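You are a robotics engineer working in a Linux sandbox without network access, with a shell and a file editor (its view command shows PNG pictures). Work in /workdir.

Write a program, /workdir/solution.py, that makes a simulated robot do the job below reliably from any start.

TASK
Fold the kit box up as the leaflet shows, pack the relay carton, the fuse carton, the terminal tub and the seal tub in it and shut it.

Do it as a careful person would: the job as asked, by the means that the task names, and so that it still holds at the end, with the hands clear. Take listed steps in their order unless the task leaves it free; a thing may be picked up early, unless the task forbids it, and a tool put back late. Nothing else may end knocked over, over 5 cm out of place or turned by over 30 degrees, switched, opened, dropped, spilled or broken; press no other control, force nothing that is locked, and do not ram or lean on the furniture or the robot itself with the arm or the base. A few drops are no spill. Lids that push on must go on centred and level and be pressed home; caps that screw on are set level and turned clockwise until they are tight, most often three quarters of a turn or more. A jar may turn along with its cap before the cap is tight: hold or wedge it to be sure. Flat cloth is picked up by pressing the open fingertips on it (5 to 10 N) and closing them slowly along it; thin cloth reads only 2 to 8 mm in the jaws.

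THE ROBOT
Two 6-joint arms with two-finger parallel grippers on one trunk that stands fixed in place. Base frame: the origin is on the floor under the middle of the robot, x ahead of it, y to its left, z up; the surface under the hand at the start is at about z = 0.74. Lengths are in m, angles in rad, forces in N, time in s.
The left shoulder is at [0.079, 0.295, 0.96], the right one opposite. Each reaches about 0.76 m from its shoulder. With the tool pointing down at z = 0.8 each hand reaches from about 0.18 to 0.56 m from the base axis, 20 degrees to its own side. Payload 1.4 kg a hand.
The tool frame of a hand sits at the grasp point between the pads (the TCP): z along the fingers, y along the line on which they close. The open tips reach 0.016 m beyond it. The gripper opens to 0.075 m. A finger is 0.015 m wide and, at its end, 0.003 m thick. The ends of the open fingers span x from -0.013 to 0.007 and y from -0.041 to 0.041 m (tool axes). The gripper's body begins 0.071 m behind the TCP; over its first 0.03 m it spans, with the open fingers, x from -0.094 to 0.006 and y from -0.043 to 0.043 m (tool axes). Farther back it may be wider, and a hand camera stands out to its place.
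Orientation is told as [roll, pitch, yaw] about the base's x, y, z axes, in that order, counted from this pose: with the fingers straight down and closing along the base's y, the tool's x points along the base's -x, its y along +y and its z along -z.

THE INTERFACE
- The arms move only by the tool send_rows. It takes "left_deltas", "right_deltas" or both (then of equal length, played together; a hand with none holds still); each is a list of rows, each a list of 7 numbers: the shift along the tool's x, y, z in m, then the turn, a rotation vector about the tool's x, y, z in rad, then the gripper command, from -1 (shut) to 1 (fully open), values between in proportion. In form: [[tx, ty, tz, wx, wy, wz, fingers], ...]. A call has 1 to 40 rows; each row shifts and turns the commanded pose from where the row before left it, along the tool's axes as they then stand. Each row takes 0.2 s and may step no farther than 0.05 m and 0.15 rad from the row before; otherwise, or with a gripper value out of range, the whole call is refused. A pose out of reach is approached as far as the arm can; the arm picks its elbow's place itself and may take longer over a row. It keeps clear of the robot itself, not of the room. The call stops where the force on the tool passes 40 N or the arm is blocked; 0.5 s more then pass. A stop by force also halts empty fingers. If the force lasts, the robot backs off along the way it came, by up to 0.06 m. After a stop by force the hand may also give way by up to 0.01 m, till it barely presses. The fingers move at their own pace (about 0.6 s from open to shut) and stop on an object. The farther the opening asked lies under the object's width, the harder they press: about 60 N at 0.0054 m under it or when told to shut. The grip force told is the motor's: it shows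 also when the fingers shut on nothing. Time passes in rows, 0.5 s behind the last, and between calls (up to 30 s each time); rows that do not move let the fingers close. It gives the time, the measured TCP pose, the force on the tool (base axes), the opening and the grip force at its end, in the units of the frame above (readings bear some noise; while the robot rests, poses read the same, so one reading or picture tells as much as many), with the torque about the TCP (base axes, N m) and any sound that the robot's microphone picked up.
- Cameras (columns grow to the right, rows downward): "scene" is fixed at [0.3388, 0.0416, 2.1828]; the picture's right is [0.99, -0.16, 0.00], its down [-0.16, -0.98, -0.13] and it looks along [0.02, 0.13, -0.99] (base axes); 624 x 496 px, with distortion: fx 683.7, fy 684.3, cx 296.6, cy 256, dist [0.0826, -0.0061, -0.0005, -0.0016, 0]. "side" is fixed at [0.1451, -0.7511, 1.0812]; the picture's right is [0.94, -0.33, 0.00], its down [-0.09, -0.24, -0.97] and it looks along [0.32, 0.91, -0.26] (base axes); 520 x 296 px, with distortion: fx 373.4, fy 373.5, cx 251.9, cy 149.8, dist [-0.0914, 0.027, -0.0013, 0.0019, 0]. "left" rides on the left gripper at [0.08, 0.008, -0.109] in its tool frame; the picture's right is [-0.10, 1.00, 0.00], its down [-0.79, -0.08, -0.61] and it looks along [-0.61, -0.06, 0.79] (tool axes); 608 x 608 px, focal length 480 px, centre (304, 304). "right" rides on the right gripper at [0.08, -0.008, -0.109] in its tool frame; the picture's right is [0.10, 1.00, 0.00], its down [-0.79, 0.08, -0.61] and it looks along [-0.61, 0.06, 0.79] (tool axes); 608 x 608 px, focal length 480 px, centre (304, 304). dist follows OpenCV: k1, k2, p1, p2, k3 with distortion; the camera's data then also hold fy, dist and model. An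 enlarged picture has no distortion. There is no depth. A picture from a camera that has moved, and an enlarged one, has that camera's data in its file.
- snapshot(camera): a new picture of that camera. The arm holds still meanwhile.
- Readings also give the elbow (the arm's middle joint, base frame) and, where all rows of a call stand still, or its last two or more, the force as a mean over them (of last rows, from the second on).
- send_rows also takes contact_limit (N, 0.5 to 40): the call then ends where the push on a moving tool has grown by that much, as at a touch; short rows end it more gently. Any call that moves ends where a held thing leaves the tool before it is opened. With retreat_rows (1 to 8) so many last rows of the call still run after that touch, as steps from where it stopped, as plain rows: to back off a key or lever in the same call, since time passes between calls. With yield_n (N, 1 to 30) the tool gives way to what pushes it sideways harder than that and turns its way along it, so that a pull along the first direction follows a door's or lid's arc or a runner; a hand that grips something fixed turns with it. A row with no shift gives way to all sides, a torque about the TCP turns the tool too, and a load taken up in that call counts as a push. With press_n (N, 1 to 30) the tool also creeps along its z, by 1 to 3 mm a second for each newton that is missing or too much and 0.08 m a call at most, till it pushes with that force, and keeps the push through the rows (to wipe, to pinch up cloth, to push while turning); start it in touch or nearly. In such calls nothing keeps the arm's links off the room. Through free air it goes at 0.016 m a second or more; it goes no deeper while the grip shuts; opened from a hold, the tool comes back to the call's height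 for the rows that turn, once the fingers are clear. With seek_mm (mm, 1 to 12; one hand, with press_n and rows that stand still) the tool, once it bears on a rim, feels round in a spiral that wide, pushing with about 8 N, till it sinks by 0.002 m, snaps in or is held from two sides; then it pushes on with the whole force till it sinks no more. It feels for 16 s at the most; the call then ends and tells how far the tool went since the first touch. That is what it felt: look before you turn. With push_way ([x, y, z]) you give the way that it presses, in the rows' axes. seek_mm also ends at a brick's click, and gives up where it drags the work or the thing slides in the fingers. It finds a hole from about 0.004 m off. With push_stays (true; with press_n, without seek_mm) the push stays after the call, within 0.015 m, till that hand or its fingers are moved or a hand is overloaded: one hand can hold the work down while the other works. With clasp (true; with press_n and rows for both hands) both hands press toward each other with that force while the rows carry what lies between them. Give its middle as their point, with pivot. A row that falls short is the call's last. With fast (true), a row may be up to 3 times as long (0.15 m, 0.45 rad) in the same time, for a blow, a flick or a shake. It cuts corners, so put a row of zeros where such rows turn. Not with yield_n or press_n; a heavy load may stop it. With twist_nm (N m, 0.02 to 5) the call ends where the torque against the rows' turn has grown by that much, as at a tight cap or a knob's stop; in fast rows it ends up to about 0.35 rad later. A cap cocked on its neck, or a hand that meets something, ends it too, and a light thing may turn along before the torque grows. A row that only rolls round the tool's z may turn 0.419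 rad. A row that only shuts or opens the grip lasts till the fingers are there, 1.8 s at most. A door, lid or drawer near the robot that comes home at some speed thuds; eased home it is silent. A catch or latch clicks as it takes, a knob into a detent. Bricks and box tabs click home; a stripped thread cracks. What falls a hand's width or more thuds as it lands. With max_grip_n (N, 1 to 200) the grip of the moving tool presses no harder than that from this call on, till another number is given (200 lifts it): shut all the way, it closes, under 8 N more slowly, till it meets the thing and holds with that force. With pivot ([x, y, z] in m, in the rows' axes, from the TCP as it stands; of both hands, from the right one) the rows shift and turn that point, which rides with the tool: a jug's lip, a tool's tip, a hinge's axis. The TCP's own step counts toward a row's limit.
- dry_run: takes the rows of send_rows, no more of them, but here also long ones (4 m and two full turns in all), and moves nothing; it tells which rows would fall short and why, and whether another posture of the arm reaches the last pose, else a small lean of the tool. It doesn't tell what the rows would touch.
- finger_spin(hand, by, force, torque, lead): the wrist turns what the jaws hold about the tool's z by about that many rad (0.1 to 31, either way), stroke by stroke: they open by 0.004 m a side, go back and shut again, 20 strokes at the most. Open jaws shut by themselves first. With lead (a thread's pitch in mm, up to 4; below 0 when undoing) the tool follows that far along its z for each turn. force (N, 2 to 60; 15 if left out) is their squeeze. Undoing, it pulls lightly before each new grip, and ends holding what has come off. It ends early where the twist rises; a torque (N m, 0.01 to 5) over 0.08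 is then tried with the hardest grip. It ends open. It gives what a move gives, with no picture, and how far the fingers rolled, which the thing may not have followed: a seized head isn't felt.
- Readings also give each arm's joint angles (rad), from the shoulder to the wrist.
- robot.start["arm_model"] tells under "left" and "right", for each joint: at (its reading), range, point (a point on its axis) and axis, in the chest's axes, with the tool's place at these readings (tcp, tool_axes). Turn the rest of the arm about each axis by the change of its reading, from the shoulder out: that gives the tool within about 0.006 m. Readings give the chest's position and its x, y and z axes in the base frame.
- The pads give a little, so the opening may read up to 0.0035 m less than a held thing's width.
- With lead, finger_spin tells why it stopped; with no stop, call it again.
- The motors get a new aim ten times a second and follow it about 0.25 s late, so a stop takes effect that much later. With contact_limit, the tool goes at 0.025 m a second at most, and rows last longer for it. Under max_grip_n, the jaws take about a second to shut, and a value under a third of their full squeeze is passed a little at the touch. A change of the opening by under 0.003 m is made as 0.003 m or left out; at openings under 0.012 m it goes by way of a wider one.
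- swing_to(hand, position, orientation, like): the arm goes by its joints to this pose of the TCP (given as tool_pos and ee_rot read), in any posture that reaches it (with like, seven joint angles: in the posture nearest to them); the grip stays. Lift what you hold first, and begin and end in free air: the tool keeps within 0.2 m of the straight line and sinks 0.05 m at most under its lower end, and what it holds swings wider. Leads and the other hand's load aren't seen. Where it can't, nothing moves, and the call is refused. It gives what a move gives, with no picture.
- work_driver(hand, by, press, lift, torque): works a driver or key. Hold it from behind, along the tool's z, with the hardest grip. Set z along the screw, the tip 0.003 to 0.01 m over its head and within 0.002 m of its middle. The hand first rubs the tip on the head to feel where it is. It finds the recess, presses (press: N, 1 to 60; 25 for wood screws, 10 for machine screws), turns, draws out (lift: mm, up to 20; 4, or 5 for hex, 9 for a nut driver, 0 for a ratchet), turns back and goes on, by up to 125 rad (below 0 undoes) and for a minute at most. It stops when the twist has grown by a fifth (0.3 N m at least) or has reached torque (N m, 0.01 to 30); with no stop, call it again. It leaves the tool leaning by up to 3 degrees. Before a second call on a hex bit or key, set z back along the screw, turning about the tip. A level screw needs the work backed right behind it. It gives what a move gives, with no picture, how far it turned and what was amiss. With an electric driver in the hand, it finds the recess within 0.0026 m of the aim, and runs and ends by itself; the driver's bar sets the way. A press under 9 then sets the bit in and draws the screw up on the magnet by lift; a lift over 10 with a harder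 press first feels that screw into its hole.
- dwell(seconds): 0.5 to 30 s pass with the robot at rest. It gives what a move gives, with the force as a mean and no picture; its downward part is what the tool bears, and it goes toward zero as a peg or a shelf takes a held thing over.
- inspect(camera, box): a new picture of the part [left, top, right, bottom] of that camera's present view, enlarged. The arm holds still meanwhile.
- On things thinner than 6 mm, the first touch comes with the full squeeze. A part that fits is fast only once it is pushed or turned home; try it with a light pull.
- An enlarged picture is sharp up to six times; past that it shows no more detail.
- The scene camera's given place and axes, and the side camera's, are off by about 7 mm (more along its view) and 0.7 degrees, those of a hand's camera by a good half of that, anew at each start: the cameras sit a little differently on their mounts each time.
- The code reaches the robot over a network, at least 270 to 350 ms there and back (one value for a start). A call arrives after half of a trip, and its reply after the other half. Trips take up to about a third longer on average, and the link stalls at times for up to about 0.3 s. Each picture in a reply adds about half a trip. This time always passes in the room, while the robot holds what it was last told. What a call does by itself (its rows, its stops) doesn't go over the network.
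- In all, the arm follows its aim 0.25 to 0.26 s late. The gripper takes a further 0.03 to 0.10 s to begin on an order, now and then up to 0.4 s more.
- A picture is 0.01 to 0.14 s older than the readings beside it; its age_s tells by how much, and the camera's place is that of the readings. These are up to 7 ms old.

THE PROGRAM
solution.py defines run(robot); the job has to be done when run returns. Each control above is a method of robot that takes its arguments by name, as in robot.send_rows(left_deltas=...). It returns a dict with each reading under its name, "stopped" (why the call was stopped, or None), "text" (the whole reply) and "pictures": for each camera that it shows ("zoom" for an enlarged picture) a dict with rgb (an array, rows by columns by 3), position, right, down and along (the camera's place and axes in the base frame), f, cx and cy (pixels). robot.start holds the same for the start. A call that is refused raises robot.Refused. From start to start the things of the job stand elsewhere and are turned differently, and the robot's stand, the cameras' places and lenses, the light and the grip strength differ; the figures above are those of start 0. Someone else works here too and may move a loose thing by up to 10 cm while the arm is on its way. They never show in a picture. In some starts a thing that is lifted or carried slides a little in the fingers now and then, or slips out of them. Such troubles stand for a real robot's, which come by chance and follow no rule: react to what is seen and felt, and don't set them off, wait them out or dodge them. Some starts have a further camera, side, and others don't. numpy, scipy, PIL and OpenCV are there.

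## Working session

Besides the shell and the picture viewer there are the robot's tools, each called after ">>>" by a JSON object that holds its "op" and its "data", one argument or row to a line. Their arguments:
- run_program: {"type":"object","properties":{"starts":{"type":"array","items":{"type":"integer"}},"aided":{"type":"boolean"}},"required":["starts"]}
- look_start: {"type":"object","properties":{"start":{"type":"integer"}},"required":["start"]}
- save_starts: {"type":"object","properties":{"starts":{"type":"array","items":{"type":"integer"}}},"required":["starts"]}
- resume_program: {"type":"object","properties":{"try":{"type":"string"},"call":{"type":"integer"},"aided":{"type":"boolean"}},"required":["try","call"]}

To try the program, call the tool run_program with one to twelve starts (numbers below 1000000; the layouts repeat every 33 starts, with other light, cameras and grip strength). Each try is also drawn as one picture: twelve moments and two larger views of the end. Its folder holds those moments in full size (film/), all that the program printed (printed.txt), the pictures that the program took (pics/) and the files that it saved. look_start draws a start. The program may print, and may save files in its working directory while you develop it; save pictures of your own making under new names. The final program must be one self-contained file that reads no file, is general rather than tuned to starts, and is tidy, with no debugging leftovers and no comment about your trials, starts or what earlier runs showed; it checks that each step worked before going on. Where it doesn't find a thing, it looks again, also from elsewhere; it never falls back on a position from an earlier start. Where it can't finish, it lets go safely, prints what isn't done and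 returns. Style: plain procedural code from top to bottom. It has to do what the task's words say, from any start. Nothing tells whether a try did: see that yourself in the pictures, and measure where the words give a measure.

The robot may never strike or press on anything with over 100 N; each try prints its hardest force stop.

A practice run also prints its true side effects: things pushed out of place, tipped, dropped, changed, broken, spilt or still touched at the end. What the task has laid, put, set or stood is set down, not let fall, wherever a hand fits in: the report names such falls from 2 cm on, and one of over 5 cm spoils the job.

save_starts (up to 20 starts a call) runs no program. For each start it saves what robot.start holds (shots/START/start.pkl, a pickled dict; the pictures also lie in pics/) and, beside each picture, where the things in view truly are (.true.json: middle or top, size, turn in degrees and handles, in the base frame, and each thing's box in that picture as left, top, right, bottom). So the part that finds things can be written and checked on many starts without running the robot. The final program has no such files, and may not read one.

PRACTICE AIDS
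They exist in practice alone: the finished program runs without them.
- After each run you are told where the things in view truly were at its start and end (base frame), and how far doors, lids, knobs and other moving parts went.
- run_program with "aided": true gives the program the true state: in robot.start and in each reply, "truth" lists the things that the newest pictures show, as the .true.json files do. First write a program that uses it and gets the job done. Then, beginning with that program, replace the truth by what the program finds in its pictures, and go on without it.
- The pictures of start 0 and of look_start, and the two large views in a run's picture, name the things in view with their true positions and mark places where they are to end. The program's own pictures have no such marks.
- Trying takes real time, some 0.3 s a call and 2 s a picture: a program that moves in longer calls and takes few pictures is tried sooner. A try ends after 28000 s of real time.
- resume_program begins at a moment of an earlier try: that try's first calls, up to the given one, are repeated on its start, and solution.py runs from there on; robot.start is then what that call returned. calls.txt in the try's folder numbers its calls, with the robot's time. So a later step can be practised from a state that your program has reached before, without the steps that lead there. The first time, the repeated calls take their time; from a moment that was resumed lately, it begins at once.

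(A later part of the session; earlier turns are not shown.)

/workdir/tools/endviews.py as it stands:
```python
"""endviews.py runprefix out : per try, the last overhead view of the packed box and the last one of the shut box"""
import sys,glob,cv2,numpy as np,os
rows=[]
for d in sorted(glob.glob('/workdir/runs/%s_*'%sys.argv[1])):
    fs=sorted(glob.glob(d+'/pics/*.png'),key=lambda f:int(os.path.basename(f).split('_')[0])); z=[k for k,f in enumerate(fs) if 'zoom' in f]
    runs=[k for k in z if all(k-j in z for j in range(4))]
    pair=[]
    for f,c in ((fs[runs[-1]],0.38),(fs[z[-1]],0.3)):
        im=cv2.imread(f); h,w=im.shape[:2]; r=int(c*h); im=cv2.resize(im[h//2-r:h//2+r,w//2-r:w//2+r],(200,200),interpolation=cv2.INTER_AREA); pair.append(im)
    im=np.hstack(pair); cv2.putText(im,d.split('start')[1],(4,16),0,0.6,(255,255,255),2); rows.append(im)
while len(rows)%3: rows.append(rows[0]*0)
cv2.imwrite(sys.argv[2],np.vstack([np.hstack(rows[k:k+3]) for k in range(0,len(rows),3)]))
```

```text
truly, at the start (base frame, m): kit box middle [0.471, 0.041, 0.741], turned -94.0 degrees; relay carton middle [0.504, 0.287, 0.755], turned 21.0 degrees; kit box inside top [0.473, 0.041, 0.743], turned -94.0 degrees; fuse carton middle [0.42, 0.232, 0.75], turned 161.0 degrees; terminal tub middle [0.626, -0.196, 0.753], turned 57.0 degrees; seal tub middle [0.54, -0.163, 0.751], turned 83.0 degrees; kit box left front ear middle [0.389, 0.156, 0.741], turned to -0.0 degrees (shut 90.0, open 0.0); kit box wall top middle [0.358, 0.05, 0.741], turned to -0.0 degrees (shut 90.0, open 0.0); kit box inner wall middle [0.334, 0.052, 0.741], turned to 0.0 degrees (shut 90.0, open 0.0); kit box left side middle [0.479, 0.149, 0.741], turned to 0.0 degrees (shut 90.0, open 0.0);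 kit box front wall middle [0.383, 0.048, 0.741], turned to -0.0 degrees (shut 90.0, open 0.0); kit box left back ear middle [0.566, 0.142, 0.741], turned to 0.0 degrees (shut 90.0, open 0.0); kit box right front ear middle [0.373, -0.06, 0.741], turned to -0.0 degrees (shut 90.0, open 0.0); kit box back wall middle [0.559, 0.035, 0.741], turned to -0.0 degrees (shut 90.0, open 0.0); kit box right side middle [0.463, -0.066, 0.741], turned to 0.0 degrees (shut 90.0, open 0.0); kit box left lid wing middle [0.652, 0.126, 0.741], turned to 0.0 degrees (shut 90.0, open 0.0)
truly, at the end (base frame, m): kit box middle [0.384, 0.009, 0.741], turned -90.0 degrees; relay carton middle [0.406, 0.047, 0.758], turned -90.0 degrees; kit box inside top [0.386, 0.009, 0.743], turned -90.0 degrees; fuse carton middle [0.36, 0.046, 0.753], turned 89.0 degrees; terminal tub middle [0.406, -0.037, 0.756], turned -127.0 degrees; seal tub middle [0.362, -0.01, 0.754], turned -76.0 degrees; kit box left front ear middle [0.32, 0.069, 0.763], turned to 89.5 degrees (shut 90.0, open 0.0); kit box right front ear middle [0.321, -0.05, 0.763], turned to 89.5 degrees (shut 90.0, open 0.0); kit box left side middle [0.384, 0.096, 0.763], turned to 89.0 degrees (shut 90.0, open 0.0); kit box left lid wing middle [0.388, 0.089, 0.769], turned to 98.3 degrees (shut 90.0, open 0.0); kit box right side middle [0.384, -0.077, 0.763], turned to 89.0 degrees (shut 90.0, open 0.0); kit box right lid wing middle [0.388, -0.071, 0.769], turned to 96.3 degrees (shut 90.0, open 0.0); kit box wall top middle [0.32, 0.009, 0.785], turned to 79.4 degrees (shut 90.0, open 0.0); kit box front wall middle [0.317, 0.009, 0.763], turned to 89.4 degrees (shut 90.0, open 0.0); kit box lid flap middle [0.329, 0.009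, 0.768], turned to 86.9 degrees (shut 90.0, open 0.0); kit box inner wall middle [0.324, 0.009, 0.765], turned to 99.5 degrees (shut 90.0, open 0.0)
truly, parts that move: kit box left front ear turns from 90 (shut) to 0 (open) degrees: -0 at the start, -20 to 140.1 on the way, 89.5 at the end; kit box wall top turns from 90 (shut) to 0 (open) degrees: -0 at the start, -0 to 97.6 on the way, 79.4 at the end; kit box inner wall turns from 90 (shut) to 0 (open) degrees: 0 at the start, 0 to 109.1 on the way, 99.5 at the end; kit box left side turns from 90 (shut) to 0 (open) degrees: 0 at the start, 0 to 143.1 on the way, 89 at the end; kit box front wall turns from 90 (shut) to 0 (open) degrees: -0 at the start, -0 to 92.2 on the way, 89.4 at the end; kit box left back ear turns from 90 (shut) to 0 (open) degrees: 0 at the start, -20 to 154.8 on the way, 89.3 at the end; kit box right front ear turns from 90 (shut) to 0 (open) degrees: -0 at the start, -24.4 to 141.7 on the way, 89.5 at the end; kit box back wall turns from 90 (shut) to 0 (open) degrees: -0 at the start, -0.5 to 90.6 on the way, 87 at the end
The box is folded, packed and shut.

start 422: the program ran to its end; ended at 1412 s after 607 calls; force stops 0; side effects: none; picture: runs/104_start422/film.png
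truly, at the start (base frame, m): kit box middle [0.513, -0.129, 0.741], turned 103.0 degrees; relay carton middle [0.459, 0.084, 0.755], turned -30.0 degrees; kit box inside top [0.511, -0.129, 0.743], turned 103.0 degrees; fuse carton middle [0.599, 0.238, 0.75], turned 51.0 degrees; terminal tub middle [0.485, -0.427, 0.753], turned 180.0 degrees; seal tub middle [0.497, -0.368, 0.751], turned 95.0 degrees; kit box left lid wing middle [0.365, -0.263, 0.741], turned to 0.0 degrees (shut 90.0, open 0.0); kit box left back ear middle [0.452, -0.254, 0.741], turned to 0.0 degrees (shut 90.0, open 0.0); kit box lid flap middle [0.27, -0.185, 0.741], turned to -0.0 degrees (shut 90.0, open 0.0)
truly, at the end (base frame, m): kit box middle [0.418, 0.002, 0.741], turned -90.0 degrees; relay carton middle [0.439, 0.039, 0.758], turned -90.0 degrees; kit box inside top [0.419, 0.002, 0.743], turned -90.0 degrees; fuse carton middle [0.393, 0.037, 0.753], turned -89.0 degrees; terminal tub middle [0.437, -0.045, 0.756], turned 92.0 degrees; seal tub middle [0.395, -0.018, 0.754], turned -140.0 degrees; kit box left front ear middle [0.354, 0.062, 0.763], turned to 89.6 degrees (shut 90.0, open 0.0); kit box right front ear middle [0.354, -0.058, 0.763], turned to 89.6 degrees (shut 90.0, open 0.0); kit box left side middle [0.418, 0.089, 0.763], turned to 89.0 degrees (shut 90.0, open 0.0); kit box right side middle [0.418, -0.085, 0.763], turned to 89.0 degrees (shut 90.0, open 0.0); kit box left lid wing middle [0.422, 0.082, 0.769], turned to 96.8 degrees (shut 90.0, open 0.0); kit box right lid wing middle [0.422, -0.078, 0.769], turned to 96.5 degrees (shut 90.0, open 0.0); kit box wall top middle [0.354, 0.002, 0.785], turned to 75.0 degrees (shut 90.0, open 0.0);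 kit box front wall middle [0.351, 0.002, 0.763], turned to 89.6 degrees (shut 90.0, open 0.0); kit box inner wall middle [0.358, 0.002, 0.765], turned to 103.7 degrees (shut 90.0, open 0.0); kit box lid flap middle [0.362, 0.002, 0.768], turned to 87.0 degrees (shut 90.0, open 0.0)
truly, parts that move: kit box left lid wing turns from 90 (shut) to 0 (open) degrees: 0 at the start, 0 to 164.2 on the way, 96.8 at the end; kit box left back ear turns from 90 (shut) to 0 (open) degrees: 0 at the start, -20.1 to 156 on the way, 89.3 at the end; kit box lid flap turns from 90 (shut) to 0 (open) degrees: -0 at the start, -1.4 to 112.6 on the way, 87 at the end; kit box right lid wing turns from 90 (shut) to 0 (open) degrees: 0 at the start, 0 to 163.4 on the way, 96.5 at the end; kit box lid turns from 90 (shut) to 0 (open) degrees: -0 at the start, -0 to 92.4 on the way, 92.4 at the end; kit box back wall turns from 90 (shut) to 0 (open) degrees: -0 at the start, -0.5 to 90.6 on the way, 87 at the end; kit box right back ear turns from 90 (shut) to 0 (open) degrees: 0 at the start, -17.6 to 155.5 on the way, 89.3 at the end; kit box left side turns from 90 (shut) to 0 (open) degrees: -0 at the start, -0 to 143.1 on the way, 89 at the end
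The box is folded, packed and shut.

start 423: the program ran to its end; ended at 1266 s after 571 calls; force stops 0; side effects: none; picture: runs/104_start423/film.png
truly, at the start (base frame, m): kit box middle [0.465, -0.22, 0.741], turned -90.0 degrees; relay carton middle [0.461, 0.196, 0.755], turned -62.0 degrees; kit box inside top [0.467, -0.22, 0.743], turned -90.0 degrees; fuse carton middle [0.349, 0.018, 0.75], turned -109.0 degrees; terminal tub middle [0.41, -0.432, 0.753], turned 106.0 degrees; seal tub middle [0.274, -0.354, 0.751], turned -154.0 degrees; kit box right front ear middle [0.375, -0.329, 0.741], turned to -0.0 degrees (shut 90.0, open 0.0); kit box inner wall middle [0.327, -0.221, 0.741], turned to 0.0 degrees (shut 90.0, open 0.0); kit box wall top middle [0.352, -0.221, 0.741], turned to -0.0 degrees (shut 90.0, open 0.0); kit box front wall middle [0.377, -0.221, 0.741], turned to -0.0 degrees (shut 90.0, open 0.0); kit box right side middle [0.466, -0.329, 0.741], turned to 0.0 degrees (shut 90.0, open 0.0); kit box left front ear middle [0.374, -0.113, 0.741], turned to -0.0 degrees (shut 90.0, open 0.0); kit box right back ear middle [0.553, -0.328, 0.741], turned to 0.0 degrees (shut 90.0, open 0.0); kit box left side middle [0.464, -0.112, 0.741], turned to 0.0 degrees (shut 90.0, open 0.0); kit box back wall middle [0.553, -0.22, 0.741], turned to -0.0 degrees (shut 90.0, open 0.0); kit box left back ear middle [0.552, -0.112, 0.741], turned to 0.0 degrees (shut 90.0, open 0.0)
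truly, at the end (base frame, m): kit box middle [0.381, 0.003, 0.741], turned -91.0 degrees; relay carton middle [0.404, 0.041, 0.758], turned -91.0 degrees; kit box inside top [0.383, 0.003, 0.743], turned -91.0 degrees; fuse carton middle [0.357, 0.038, 0.753], turned -92.0 degrees; terminal tub middle [0.401, -0.045, 0.756], turned 46.0 degrees; seal tub middle [0.358, -0.018, 0.754], turned -45.0 degrees; kit box left front ear middle [0.319, 0.065, 0.763], turned to 89.5 degrees (shut 90.0, open 0.0); kit box right front ear middle [0.316, -0.055, 0.763], turned to 89.5 degrees (shut 90.0, open 0.0); kit box right side middle [0.379, -0.084, 0.763], turned to 89.0 degrees (shut 90.0, open 0.0); kit box left side middle [0.383, 0.09, 0.763], turned to 89.0 degrees (shut 90.0, open 0.0); kit box right lid wing middle [0.383, -0.077, 0.769], turned to 95.6 degrees (shut 90.0, open 0.0); kit box left lid wing middle [0.387, 0.084, 0.769], turned to 95.3 degrees (shut 90.0, open 0.0); kit box wall top middle [0.318, 0.005, 0.785], turned to 79.7 degrees (shut 90.0, open 0.0); kit box front wall middle [0.314, 0.005, 0.763], turned to 89.4 degrees (shut 90.0, open 0.0); kit box lid flap middle [0.326, 0.005, 0.769], turned to 87.0 degrees (shut 90.0, open 0.0); kit box inner wall middle [0.321, 0.005, 0.765], turned to 99.2 degrees (shut 90.0, open 0.0)
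truly, parts that move: kit box right front ear turns from 90 (shut) to 0 (open) degrees: -0 at the start, -23.7 to 144.5 on the way, 89.5 at the end; kit box inner wall turns from 90 (shut) to 0 (open) degrees: 0 at the start, 0 to 110.6 on the way, 99.2 at the end; kit box wall top turns from 90 (shut) to 0 (open) degrees: -0 at the start, -0 to 98.4 on the way, 79.7 at the end; kit box front wall turns from 90 (shut) to 0 (open) degrees: -0 at the start, -0 to 91.5 on the way, 89.4 at the end; kit box right side turns from 90 (shut) to 0 (open) degrees: 0 at the start, 0 to 144.4 on the way, 89 at the end; kit box left front ear turns from 90 (shut) to 0 (open) degrees: -0 at the start, -16.8 to 147.3 on the way, 89.5 at the end; kit box right back ear turns from 90 (shut) to 0 (open) degrees: 0 at the start, -23.6 to 156.1 on the way, 89.3 at the end; kit box left side turns from 90 (shut) to 0 (open) degrees: 0 at the start, -0.1 to 142 on the way, 89 at the end
The box is folded, packed and shut.
```

```bash
cd /workdir && python tools/endviews.py 104 /tmp/e104.png; ls runs/104_start417; cat runs/104_start417/printed.txt; cat runs/104_start417/calls.txt | cut -c1-200 | tail -130
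```

```text
calls.txt
film
film.png
pics
printed.txt
solution.py
Stopped: the box could not be made out. Not done: folding the sides and the ears, locking the front wall, raising the lid, folding the wings and the flap, packing the box, shutting the box.
121 211.4 s send_rows
122 212.7 s send_rows
123 214.9 s send_rows
124 216.5 s send_rows
125 220.5 s send_rows
126 224.4 s send_rows
127 224.7 s inspect
128 225.6 s inspect
129 226.2 s inspect
130 226.9 s inspect
131 227.5 s inspect
132 228.0 s inspect
133 232.4 s send_rows
134 232.7 s snapshot
135 235.5 s send_rows
136 235.8 s snapshot
137 240.1 s send_rows
138 240.4 s snapshot
139 244.6 s send_rows
140 247.1 s send_rows
141 247.4 s snapshot
142 250.1 s send_rows
143 250.4 s snapshot
144 254.8 s send_rows
145 255.1 s snapshot
146 257.9 s send_rows
147 259.3 s send_rows
148 262.8 s send_rows
149 264.2 s send_rows
150 267.7 s send_rows
151 270.3 s send_rows
152 270.7 s snapshot
153 273.6 s send_rows
154 275.6 s send_rows
155 276.1 s snapshot
156 278.9 s send_rows
157 284.6 s send_rows
158 284.9 s snapshot
159 287.6 s send_rows
160 292.3 s send_rows
161 318.1 s dwell
162 321.4 s send_rows
163 324.1 s send_rows
164 325.9 s send_rows
165 327.4 s send_rows
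166 329.0 s send_rows
167 329.4 s inspect
168 332.6 s send_rows
169 332.9 s snapshot
170 336.0 s send_rows
171 338.0 s send_rows
172 338.4 s snapshot
173 341.2 s send_rows
174 346.9 s send_rows
175 347.3 s snapshot
176 350.1 s send_rows
177 355.8 s send_rows
178 356.2 s snapshot
179 358.9 s send_rows
180 363.5 s send_rows
181 389.4 s dwell
182 392.7 s send_rows
183 394.2 s send_rows
184 395.9 s send_rows
185 398.7 s send_rows
186 400.6 s send_rows
187 400.9 s inspect
188 404.1 s send_rows
189 404.4 s snapshot
190 407.2 s send_rows
191 409.7 s send_rows
192 410.0 s snapshot
193 416.9 s send_rows
194 427.7 s dwell
195 430.6 s send_rows
196 435.7 s send_rows
197 436.0 s snapshot
198 445.2 s send_rows
199 456.0 s dwell
200 460.1 s send_rows
201 461.5 s send_rows
202 465.8 s send_rows
203 468.4 s send_rows
204 472.1 s send_rows
205 472.4 s snapshot
206 474.2 s send_rows
207 475.5 s send_rows
208 476.9 s send_rows
209 480.4 s send_rows
210 480.7 s inspect
211 483.9 s send_rows
212 484.2 s snapshot
213 487.1 s send_rows
214 489.6 s send_rows
215 489.9 s snapshot
216 497.1 s send_rows
217 507.9 s dwell
218 510.7 s send_rows
219 512.2 s send_rows
220 514.4 s send_rows
221 517.0 s send_rows
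222 520.7 s send_rows
223 521.1 s snapshot
224 523.1 s send_rows
225 524.4 s send_rows
226 525.8 s send_rows
227 529.3 s send_rows
228 529.6 s inspect
229 533.5 s send_rows
230 537.3 s send_rows
231 537.7 s snapshot
232 538.3 s inspect
233 539.4 s snapshot
234 540.0 s inspect
235 541.1 s snapshot
236 541.7 s inspect
237 542.8 s snapshot
238 543.4 s inspect
239 544.5 s snapshot
240 545.2 s inspect
241 546.4 s snapshot
242 547.1 s inspect
243 549.1 s send_rows
244 550.4 s send_rows
245 552.1 s send_rows
246 553.8 s send_rows
247 555.5 s send_rows
248 557.1 s send_rows
249 558.5 s send_rows
250 560.0 s send_rows
```

View /workdir/runs/104_start417/film.png

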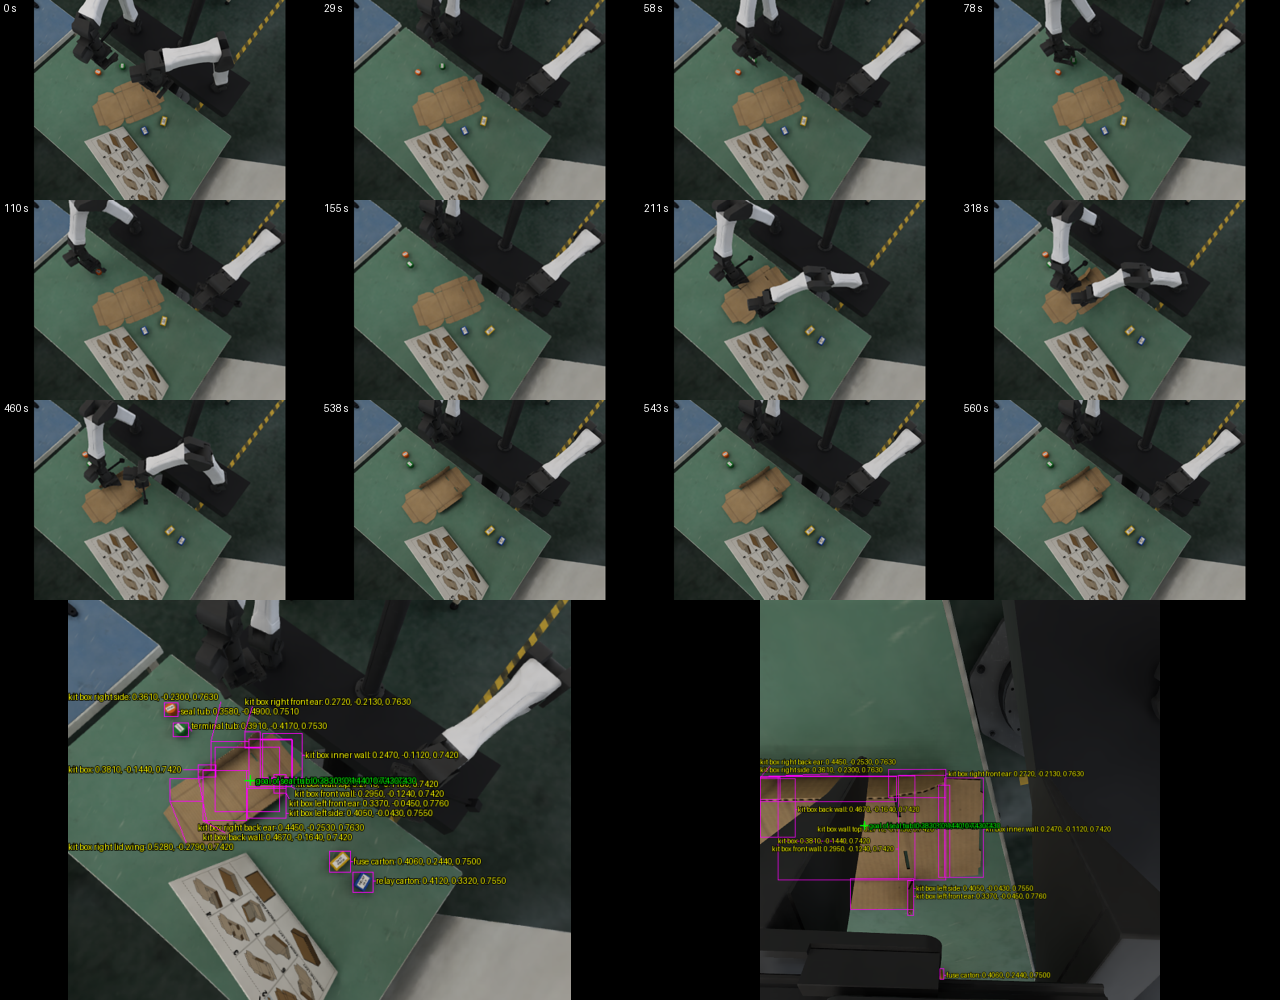

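View /tmp/e104.png

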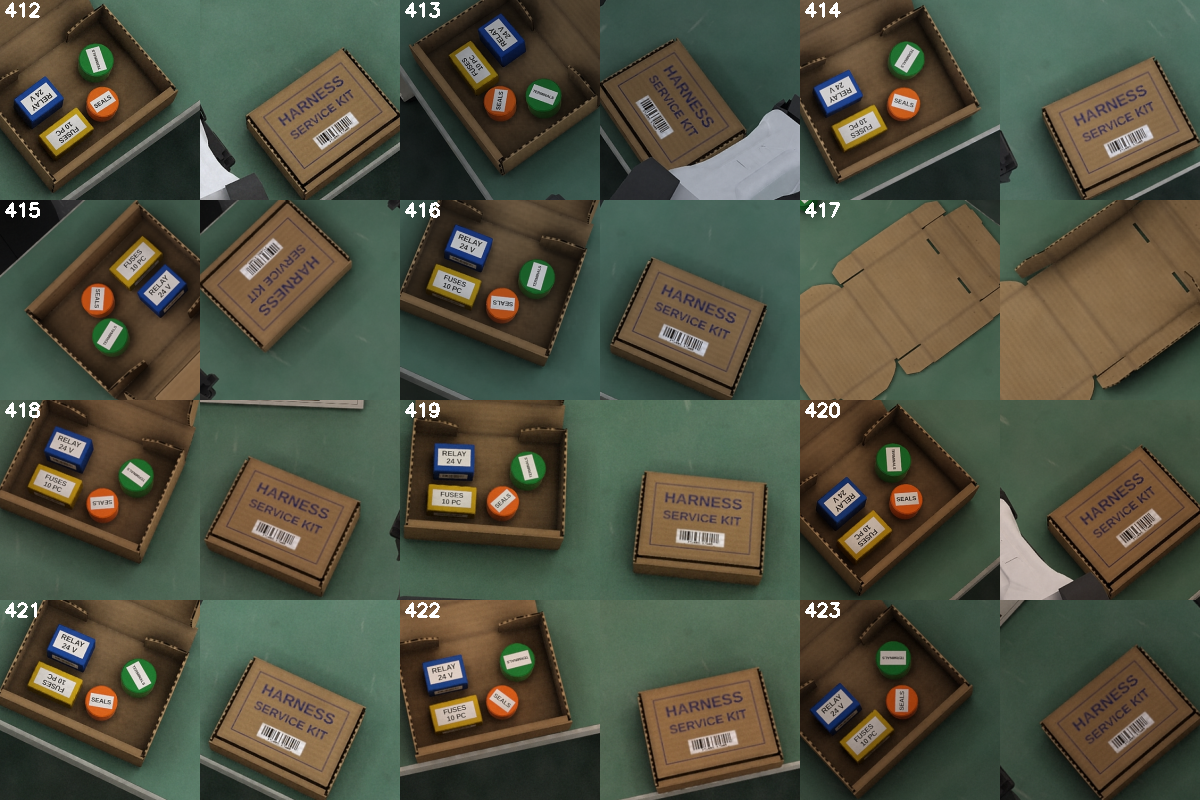

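```bash
cd /workdir && wc -l dev/*.py && cat dev/main.py
```

```text
    83 dev/box.py
    29 dev/clash.py
   985 dev/core.py
   120 dev/dbg.py
    23 dev/exp.py
    78 dev/fake.py
    25 dev/go.py
   315 dev/items.py
    48 dev/kin.py
   141 dev/main.py
   231 dev/moves.py
   603 dev/steps.py
  2681 total
import core
from core import *
from steps import *
from items import *
from moves import *

# ---------------------------------------------------------------- the job


def attempt(what, action, done, *doubtful):
    """Do a step, and again if need be, until the box is seen to be as it should."""
    for _ in range(3):
        if done():
            return
        core.trace('BEGIN ' + what)  #dev
        earlier = S.x[FOLDS].copy()
        try:
            action()
        except Lost:
            core.trace('LOST')  #dev
            release(*HANDS)
        for hand in HANDS:
            stand_by(hand)
        locate(*doubtful, earlier=earlier)
    if not done():
        raise Unfinished(what + ' did not work')


def bring_to(part):
    place = best_place(part)
    attempt('moving the box', lambda: move_by_wall(place), lambda: is_at(place, 0.018, 5))


def look_round():
    withdraw(*HANDS)
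    survey(take('scene'))
    search_box(180)
    locate()
    for hand in HANDS:
        calibrate(hand, 4)
    locate()
    survey(take('scene'))


def make_ready():
    lay_out()
    for hand in HANDS:
        calibrate(hand, 3)
    for hand in HANDS:
        stand_by(hand)


def fold_sides():
    for hand in ('right', 'left'):
        side = hand[0] + 'side'
        attempt('raising the %s wall' % hand, lambda: raise_side(hand), lambda: fold(side) > 76, side)
    for hand in HANDS:
        bring_to(hand + ' ears')
        attempt('turning the %s ears in' % hand, lambda: turn_ears(hand), lambda: min(fold(hand[0] + 'fe'), fold(hand[0] + 'be')) > 72)


def close_front():
    def lift_and_roll():
        bring_to('front')
        attempt('raising the front wall', raise_front, lambda: fold('front') > 17)
        bring_to('front')
        fold_front()
    attempt('rolling the front wall', lift_and_roll, lambda: 'click' in S.heard and fold('front') > 80, 'front', 'top', 'inner')


def stand_lid():
    def lift():
        if joint_room('left', on_wall('left', 55, 30).pose) < 0.08:
            bring_to('lid')
        raise_lid(best_place('lid'))
    attempt('raising the lid', lift, lambda: fold('back') + fold('lid') > 55, 'back')
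    bring_to('wings')


def fold_lid():
    attempt('folding the wings', fold_wings, lambda: min(fold('rwing'), fold('lwing')) > 60, 'rwing', 'lwing')
    bring_to('shut')
    attempt('folding the flap', fold_flap, lambda: fold('flap') > 40, 'flap')


def pack_all():
    withdraw(*HANDS)
    for _ in range(14):
        locate()
        missing = [name for name in ITEMS if not (find_item(name) and packed(name))]
        if not missing:
            return
        pack(missing[0])
    raise Unfinished('the %s could not be packed' % ' and the '.join(missing))


def close_box():
    def shut():
        if fold('back') + fold('lid') > 160:
            return press_lid()
        bring_to('shut')
        for hand in HANDS:
            stand_by(hand)
        spread_walls()
        if swing_lid():
            tuck_flap()
    attempt('shutting the lid', shut, lambda: fold('back') + fold('lid') > 174, 'lid', 'rwing', 'lwing')
    withdraw(*HANDS)


STAGES = [
    ('finding the blank', look_round), ('laying it out', make_ready), ('folding the sides and the ears', fold_sides),
    ('locking the front wall', close_front), ('raising the lid', stand_lid), ('folding the wings and the flap', fold_lid),
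    ('packing the box', pack_all), ('shutting the box', close_box)]


def carry_out(stage):
    """Do a stage; where a hand runs into something, let go, find the box again and take the stage up once more."""
    for _ in range(2):
        try:
            return stage()
        except Lost:
            core.trace('LOST STAGE')  #dev
            release(*HANDS)
            withdraw(*HANDS)
            locate()
    stage()


def run(robot):
    begin(robot)
    for k, (_, stage) in enumerate(STAGES):
        try:
            carry_out(stage)
        except (Unfinished, Lost, robot.Refused) as trouble:
            print('Stopped: %s. Not done: %s.' % (trouble, ', '.join(what for what, _ in STAGES[k:])))
            with contextlib.suppress(Lost, robot.Refused):
                release(*HANDS)
                withdraw(*HANDS)
            return
    print('The box is folded, packed and shut.')
```

```bash
cd /workdir && sed -n 1,330p dev/steps.py
```

```text
import core
from core import *


def step(hand, place, stance, width=0, pad=None, force=(0, 0, 0)):
    """A step in the box's axes (mm, degrees, N) as told for the right hand; the left hand's is its mirror image.

    With pad (a bearing), the place is not the middle between the tips but the tip of the finger on that side.
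    """
    R = attitude(*stance)
    aside = 0 if pad is None else np.sign(R[:, 1] @ [cos(pad), sin(pad), 0]) * width / 2
    place = np.array(place) - aside * R[:, 1]
    mirror = np.diag([SIGN[hand], 1, 1])
    return Step(at(*mirror @ place, mirror @ R @ np.diag([1, SIGN[hand], 1])), width, rz(S.x[5]) @ mirror @ force)


def wait(seconds):
    reply = S.robot.dwell(seconds=seconds)
    note(reply)
    if reply.get('stopped'):
        raise Lost(reply['stopped'])
    core.trace('wait')  #dev


def work(hand, goal, way, pushes, lag):
    """Go to a step, pushing harder and harder one way while the fingertips lag (mm). Gives whether they get there."""
    way = rz(S.x[5]) @ way
    for extra in pushes:
        follow({hand: [goal._replace(force=goal.force + extra * way)]}, 0.04, rest=2)
        if (goal.pose - tip(hand))[:3, 3] @ way < lag * MM:
            return True
    return False


def stance2(camera, sideways, back):
    """A stance from a lean to the hand's own side and a lean toward the front of the box."""
    return camera, np.arctan2(-back, sideways) / DEG, np.hypot(sideways, back)


def slant(hand, most):
    """A share of the most (degrees or mm) by which a hand leans or keeps toward the robot where the blank is far for it."""
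    return np.interp(np.linalg.norm(S.x[:2] - SHOULDER[hand][:2]), (0.53, 0.575), (0, most))


def bearable(hand, goal):
    """A step with no more force than the soft arm takes up in 0.12 m, lest it count as blocked."""
    q = joints_for(hand, goal.pose)
    give = apart(fk(hand, q), fk(hand, q + push_torques(hand, q, goal.force) / STIFFNESS))[0]
    return goal._replace(force=goal.force * 0.12 / max(give, 0.12))


def hold_floor(hand, x, y, press=16, stance=None, check=True):
    """Press the floor of the box to the bench."""
    if not stance:
        stance, y = stance2(-90, 28, slant(hand, 12)), y - slant(hand, 25)
    high = max(18, (present(hand).pose[2, 3] - TABLE) / MM)
    follow({hand: [step(hand, (x, y, z), stance) for z in (high, 18)]})
    if check:
        look_before(hand)
    follow({hand: [bearable(hand, step(hand, (x, y, 3), stance, force=(0, 0, -f))) for f in (0, press)]}, 0.04)


def lift_hand(hand, z=85):
    M, width, _ = present(hand)
    follow({hand: [Step(M, width), Step(shifted(M, UP * max(TABLE + z * MM - M[2, 3], 0)), width)]})


def stand_by(hand):
    """Wait beside the box, or nearer to the robot where the arm or the leaflet leaves no room there."""
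    for back in range(0, 31, 5):
        goal = step(hand, (170, -3 * back, 85), stance2(-90, 15, back))
        if joint_room(hand, goal.pose) > 0.2 and stand_gaps(hand_points(goal.pose, 0)).min() > 0.035:
            break
    lift_hand(hand)
    travel(hand, goal)
    anchor(hand)


def edge_point(radius, angle, bite, lean):
    """Distance out and height of a fingertip whose pad bears on the edge of a flap (mm)."""
    slope = min(lean, 90 - angle)
    return (radius * cos(angle) + 1.5 * sin(angle) - bite * sin(slope),
            1.5 + radius * sin(angle) - 1.5 * cos(angle) - bite * cos(slope))


def reached(hand):
    """Where the fingertips are, in the terms of step()."""
    return (inv(box_place()) @ core.tip(hand))[:3, 3] / MM * [SIGN[hand], 1, 1]


def prise_side(hand):
    """Lift a side wall by friction on its edge, higher each time, until it stays clear of the bench."""
    def P(x, z, force=(0, 0, 0)):
        return step(hand, (x, y, z), (-90, 0, 6), 36, 0, force)
    name, y, push = hand[0] + 'side', -slant(hand, 45), 13 - slant(hand, 1.3)
    follow({hand: [P(140, 70), P(137, 9)]})
    if fold(name) > 3:
        expect(name, fold(name), 8)
    look_before(hand)
    for top in (27, 30, 35, 40):
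        if fold(name) > 6:
            return
        top -= int(43 * sin(fold(name)))
        follow({hand: [P(135, 0, (0, 0, -4)), P(129, 0, (-push, 0, -4))]}, 0.03, rest=2)
        lift = [P(129, min(z, top), (-push, 0, 0)) for z in range(6, top + 12, 3)]
        follow({hand: lift + [P(121, top - 3), P(121, 62), P(142, 62), P(142, 9)]}, 0.1)
        expect(name, 12, 6)
        look(hand, name)
    if fold(name) < 3:
        raise Lost('the side wall lies flat')


def push_side(hand):
    """Bend a side wall well past upright and hold it there. Where the arm would be stretched, the hand leans toward the robot."""
    y, first = -slant(hand, 36), slant(hand, 7)
    last = 19 * (joint_room(hand, step(hand, (50, 0, 20), (-90, 0, 5), 36, 0).pose) < 0.35)

    def P(angle, push):
        lean = np.interp(angle, (20, 90, 150), (25, 15, 5))
        out, z = edge_point(43, angle, np.interp(angle, (5, 60, 110), (3, 7, 10)), lean)
        rise, stance = min(lean, 90 - angle), stance2(-90, lean, np.interp(angle, (20, 110), (first, last)))
        return step(hand, (86.5 + out, y, max(z, 0)), stance, 36, 0, (-push * cos(rise), 0, push * sin(rise)))
    under = [step(hand, (x, y, 0), stance2(-90, 25, first), 36, 0, (-f, 0, -3)) for x, f in ((139, 0), (129, 7))]
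    follow({hand: under}, 0.03, rest=2)
    follow({hand: [P(a, np.interp(a, (20, 45, 70, 120, 135, 150), (8, 4, 3, 3, 5, 9))) for a in range(10, 151, 10)]}, 0.035)
    wait(25)
    back = [P(a, 0) for a in range(135, 65, -15)]
    follow({hand: back + [step(hand, (108, y, 70), stance2(-90, 15, first), 36, 0)]}, 0.05)
    expect(hand[0] + 'side', 85, 6)
    expect(hand[0] + 'fe', -6, 8)
    expect(hand[0] + 'be', -6, 8)


def turn_ear(hand, end):
    """Swing the front (end -1) or back (end 1) ear inward; a back ear is pushed low down at first, or it digs into the floor."""
    def P(angle, rise=0, push=0):
        c, s, low = cos(angle), sin(angle), np.interp(angle, (55, 105), (1, 0)) * (end > 0)
        stance = (stance2(min(90 - angle, 45), 18, -3) if end < 0 else
                  stance2(15 * far - 90, 17 + 10 * low, np.interp(angle, (20, 90), (18, 15)) + 6 * far))
        radius = 36 + 2 * low
        place = 90 - radius * s + 6 * c, end * (63.2 + radius * c + 6 * s), 22 - 7 * low + rise
        return step(hand, place, stance, 46 * (end > 0), 0, (-push * c, -push * end * s, 0))
    far = min(slant(hand, 1.8), 1)
    follow({hand: [P(-25, 60), P(-25)]})
    look_before(hand)
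    follow({hand: [P(angle, push=1) for angle in np.linspace(0, 132, 10)]}, 0.04, 0.3)
    wait(10)
    follow({hand: [P(102), P(72), P(67, 50)]}, 0.06)
    expect(hand[0] + ('fe' if end < 0 else 'be'), 82, 8)


def raise_side(hand):
    hold_floor(OTHER[hand], 34, 0, 20)
    if fold(hand[0] + 'side') < 20:
        prise_side(hand)
    push_side(hand)


def turn_ears(hand):
    """Swing both ears of one side inward, and look at them with the other hand's camera."""
    ears = {1: hand[0] + 'be', -1: hand[0] + 'fe'}
    hold_floor(OTHER[hand], 34, 0)
    for end, name in ears.items():
        if fold(name) < 72:
            turn_ear(hand, end)
    stand_by(hand)
    lift_hand(OTHER[hand])
    follow({OTHER[hand]: [step(OTHER[hand], (70, 0, 100), (-10, -60, 15 + slant(OTHER[hand], 15)), 75)]})
    look(OTHER[hand], *ears.values())


def on_blank(name, place, **folds):
    """A point of a panel (mm, as told on the flat blank) and the panel's axes, in the box's axes, at these folds."""
    angles = S.x[FOLDS].copy()
    for key, degrees in folds.items():
        angles[NAMES.index(key) - 1] = degrees * DEG
    F = panel_frames(frame(p=(0, 0, CARD / 2)), angles)[NAMES.index(name)]
    return apply(F, np.array(place) * MM) / MM, F[:3, :3]


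def posed(hand, place, R, width, force=(0, 0, 0)):
    mirror = np.diag([SIGN[hand], 1, 1])
    return Step(at(*mirror @ place, mirror @ R @ np.diag([1, SIGN[hand], 1])), width, rz(S.x[5]) @ mirror @ force)


def pinch(hand, name, place, bearing, camera, width, back_off=0, force=(0, 0, 0), **folds):
    """A step with the jaws about a panel's faces, the fingers pointing along a bearing of the flat blank."""
    point, axes = on_blank(name, (*place, 0), **folds)
    z = np.array([cos(bearing), sin(bearing), 0])
    x = camera * np.cross(UP, z)
    R = axes @ np.stack([x, np.cross(z, x), z], 1)
    return posed(hand, point - back_off * R[:, 2], R, width, force)


def put_estimate(place):
    S.x[:2], S.x[5] = place[:2, 3], yaw_of(place) * DEG


def give_way(place, points, least):
    """Shift a place until these points of the box stay so far from the leaflet's stand."""
    while stand_gaps(apply(place, points)).min() < least:
        place = shifted(place, S.stand[:3, :3] @ [-0.002, -0.003, 0])
    return place


def shift_box(hand, place):
    """Carry the pinched box to another place, round the leaflet's stand."""
    start = box_place()
    grip, rim = inv(start) @ present(hand).pose, apply(inv(start), rim_in_room(panel_frames(box_pose(), S.x[FOLDS])))
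    least = min(0.02, *(stand_gaps(apply(end, rim)).min() for end in (start, place)))
    way = [give_way(between(start, place, share), rim, least) for share in (0.2, 0.4, 0.6, 0.8)]
    put_estimate(place)
    follow({hand: [Step(B @ grip, 0) for B in (*way, place)]}, 0.05, 0.3)
    box_may_have_moved(0.003, 0.02)


def on_wall(hand, z, width):
    return step(hand, (87, 5, z), stance2(-90, 0, 8), width)


def take_wall(hand):
    travel(hand, on_wall(hand, 85, 30), on_wall(hand, 55, 30))
    look_before(hand)
    follow({hand: [on_wall(hand, 22, 30)]}, 0.08)
    set_grip(hand, 0)


def slip_under(hand, beside, under):
    follow({hand: [beside._replace(pose=shifted(beside.pose, UP * height)) for height in (0.08, 0.014)]}, 0.12)
    follow({hand: [beside, under]}, 0.04)


BESIDE_ROLL = stance2(-45, 33, -6)


def raise_front():
    """Tilt the tray by a back ear, lay the flat front panels on a finger of the other hand, and bend them up with that."""
    def on_ear(z, width, tilt=0):
        there, pivot = step('right', (-52, 63.5, z), stance2(0, 28, 0), width), box_place() @ frame(p=(0.0865, 0.0665, 0))
        return there._replace(pose=pivot @ frame(ry(tilt * DEG) @ rx(-0.2 * tilt * DEG)) @ inv(pivot) @ there.pose)

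    def under(front=0, out=0, push=0):
        R, width = rx(-0.4 * front * DEG) @ attitude(*stance2(-90, 63, 2)), np.interp(front, (0, 50), (42, 70))
        point, _ = on_blank('inner', (60 + out, -151, -1.5 - np.interp(front, (0, 75), (11, 27))), front=front, top=0, inner=0)
        point[2] = max(point[2], 5)
        return posed('left', point + np.sign(R[2, 1]) * R[:, 1] * width / 2, R, width, push * np.array([-0.3, sin(front), cos(front)]))
    travel('right', on_ear(85, 30), on_ear(58, 30))
    look_before('right')
    follow({'right': [on_ear(18, 30)]}, 0.08)
    set_grip('right', 0)
    follow({'right': [on_ear(20, 0, 9)]}, 0.05)
    slip_under('left', under(out=48), under())
    settle(['left'], 0.003, 2)
    follow({'right': [on_ear(18, 0, 4)]}, 0.05)
    set_grip('right', 26)
    follow({'right': [on_ear(62, 26, 4)]})
    hold_floor('right', 16, 8, 22, BESIDE_ROLL, False)
    follow({'left': [under(a, 0, f) for a, f in ((12, 4), (25, 4.5), (40, 3.5), (55, 3), (75, 3))]}, 0.05)
    wait(5)
    follow({'left': [under(55), under(35), under(26), under(26, 56)]}, 0.06)
    expect('front', 33, 10)
    follow({'left': [step('left', (110, -140, 70), stance2(-10, 25, 10), 30)]})
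    look('left', 'front')


def roll_point(front, top, inner, bite, lean):
    """Where a fingertip bears on the outside of the inner wall near its edge, and the slope of that contact."""
    angles = np.cumsum([front, top, inner])
    slope = min(lean, 90 - angles[2])
    y = -66.5 - cos(angles) @ [43, 6.9, 39.8] - 1.5 * sin(angles[2]) + bite * sin(slope)
    z = 1.5 + sin(angles) @ [43, 6.9, 39.8] - 1.5 * cos(angles[2]) - bite * cos(slope)
    return y, z, slope


ROLL = [  # front, top, inner, lean, opening, push
    (28, 7, 6, 25, 0, 4), (42, 7, 6, 25, 0, 3), (58, 6, 5, 22, 0, 2.5), (75, 6, 5, 18, 14, 2.5), (90, 8, 7, 12, 24, 3),
    (92, 18, 14, 8, 32, 7), (92, 32, 12, 6, 36, 6), (92, 48, 10, 6, 42, 5), (92, 68, 9, 10, 46, 5), (91, 85, 12, 14, 46, 8)]
FOLD_DOWN = [  # height of the outer fingertip, opening, lean, downward push
    (35, 39, 14, 6), (28, 39, 8, 8), (24, 37, 3, 6), (20, 31, 0, 4), (17, 24, 0, 2), (17, 18, 0, 0)]


def roll_front(hand):
    """Push the front wall upright and on over its top, till the inner wall lies level over the tray."""
    def P(front, top, inner, lean, width=0, push=0, off=0, x=29):
        y, z, slope = roll_point(*np.maximum([front, top, inner], [fold('front'), fold('top'), fold('inner')]), 13, lean - 10)
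        return step(hand, (x, y - 3 * max(cos(slope), 0) - off, max(z, 3)), stance2(0, 30 - 0.5 * lean, lean), width, 90,
                    (0, push * cos(slope), push * sin(slope)))
    beside = P(0, 0, 0, 20, off=22, x=150)
    follow({hand: [beside._replace(pose=shifted(beside.pose, UP * 0.03)), P(0, 0, 0, 22, off=22, x=90), P(0, 0, 0, 25, off=18)]})
    look_before(hand)
    if fold('front') < 15:
        raise Lost('the front wall lies flat')
    follow({hand: [P(0, 0, 0, 25)] + [P(*row) for row in ROLL[:6] if row[0] > fold('front')]}, 0.04)
    if not work(hand, P(*ROLL[6]), [0, 1, 0], (0, 2, 4, 6), 10):
        return False
    follow({hand: [P(*row) for row in ROLL[7:]]}, 0.04)
    return work(hand, P(*ROLL[-1]), -UP, (0, 2, 4, 6), 6) and reached(hand)[1] > -72


def on_front(hand, z, width, lean=0, down=0, back=0, y=-68):
    """The outer finger on the outside of the front wall."""
    return step(hand, (30, y, z), stance2(0, 30 - 0.5 * max(lean, 0), lean), width, -90, (0, back, -down))


def straddle_front(hand):
    """Stand a front wall that is curled already upright with the outer finger, the inner one over the inner wall."""
    def P(front, off=0, up=0, push=0):
        point, _ = on_blank('front', (30, -100, -1.5), front=front)
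        return on_front(hand, point[2] + up, 48, 28, back=push, y=point[1] - off)
    follow({hand: [P(fold('front'), 20, 60), P(fold('front'), 20)]})
    follow({hand: [P(front, push=2.5) for front in np.linspace(fold('front'), 90, 4)]}, 0.04)
    return True


def fold_down(hand):
    """Press the inner wall down into the tray with the inner finger, while the outer one backs the front wall."""
    return all(work(hand, on_front(hand, z, width, lean, down, 3), -UP, range(0, 17, 2), 5) for z, width, lean, down in FOLD_DOWN)


def lock_front(hand):
    """Squeeze the inner wall to the front wall, then ease the grip while the other hand presses the tabs home."""
    def about(z, back, width=0):
        return step(hand, (30, -60 - (z > 20) * 3, z), stance2(0, 30, back), width)

    def on_top(z, push=0):
        return step(other, (52, -62, z), stance2(-80, 36, 0), force=(0, 0, -push))
    other = OTHER[hand]
    for k in range(3):
        set_grip(hand, 0, max_grip_n=200)
        for back in (3, 6, 9, 12):
```

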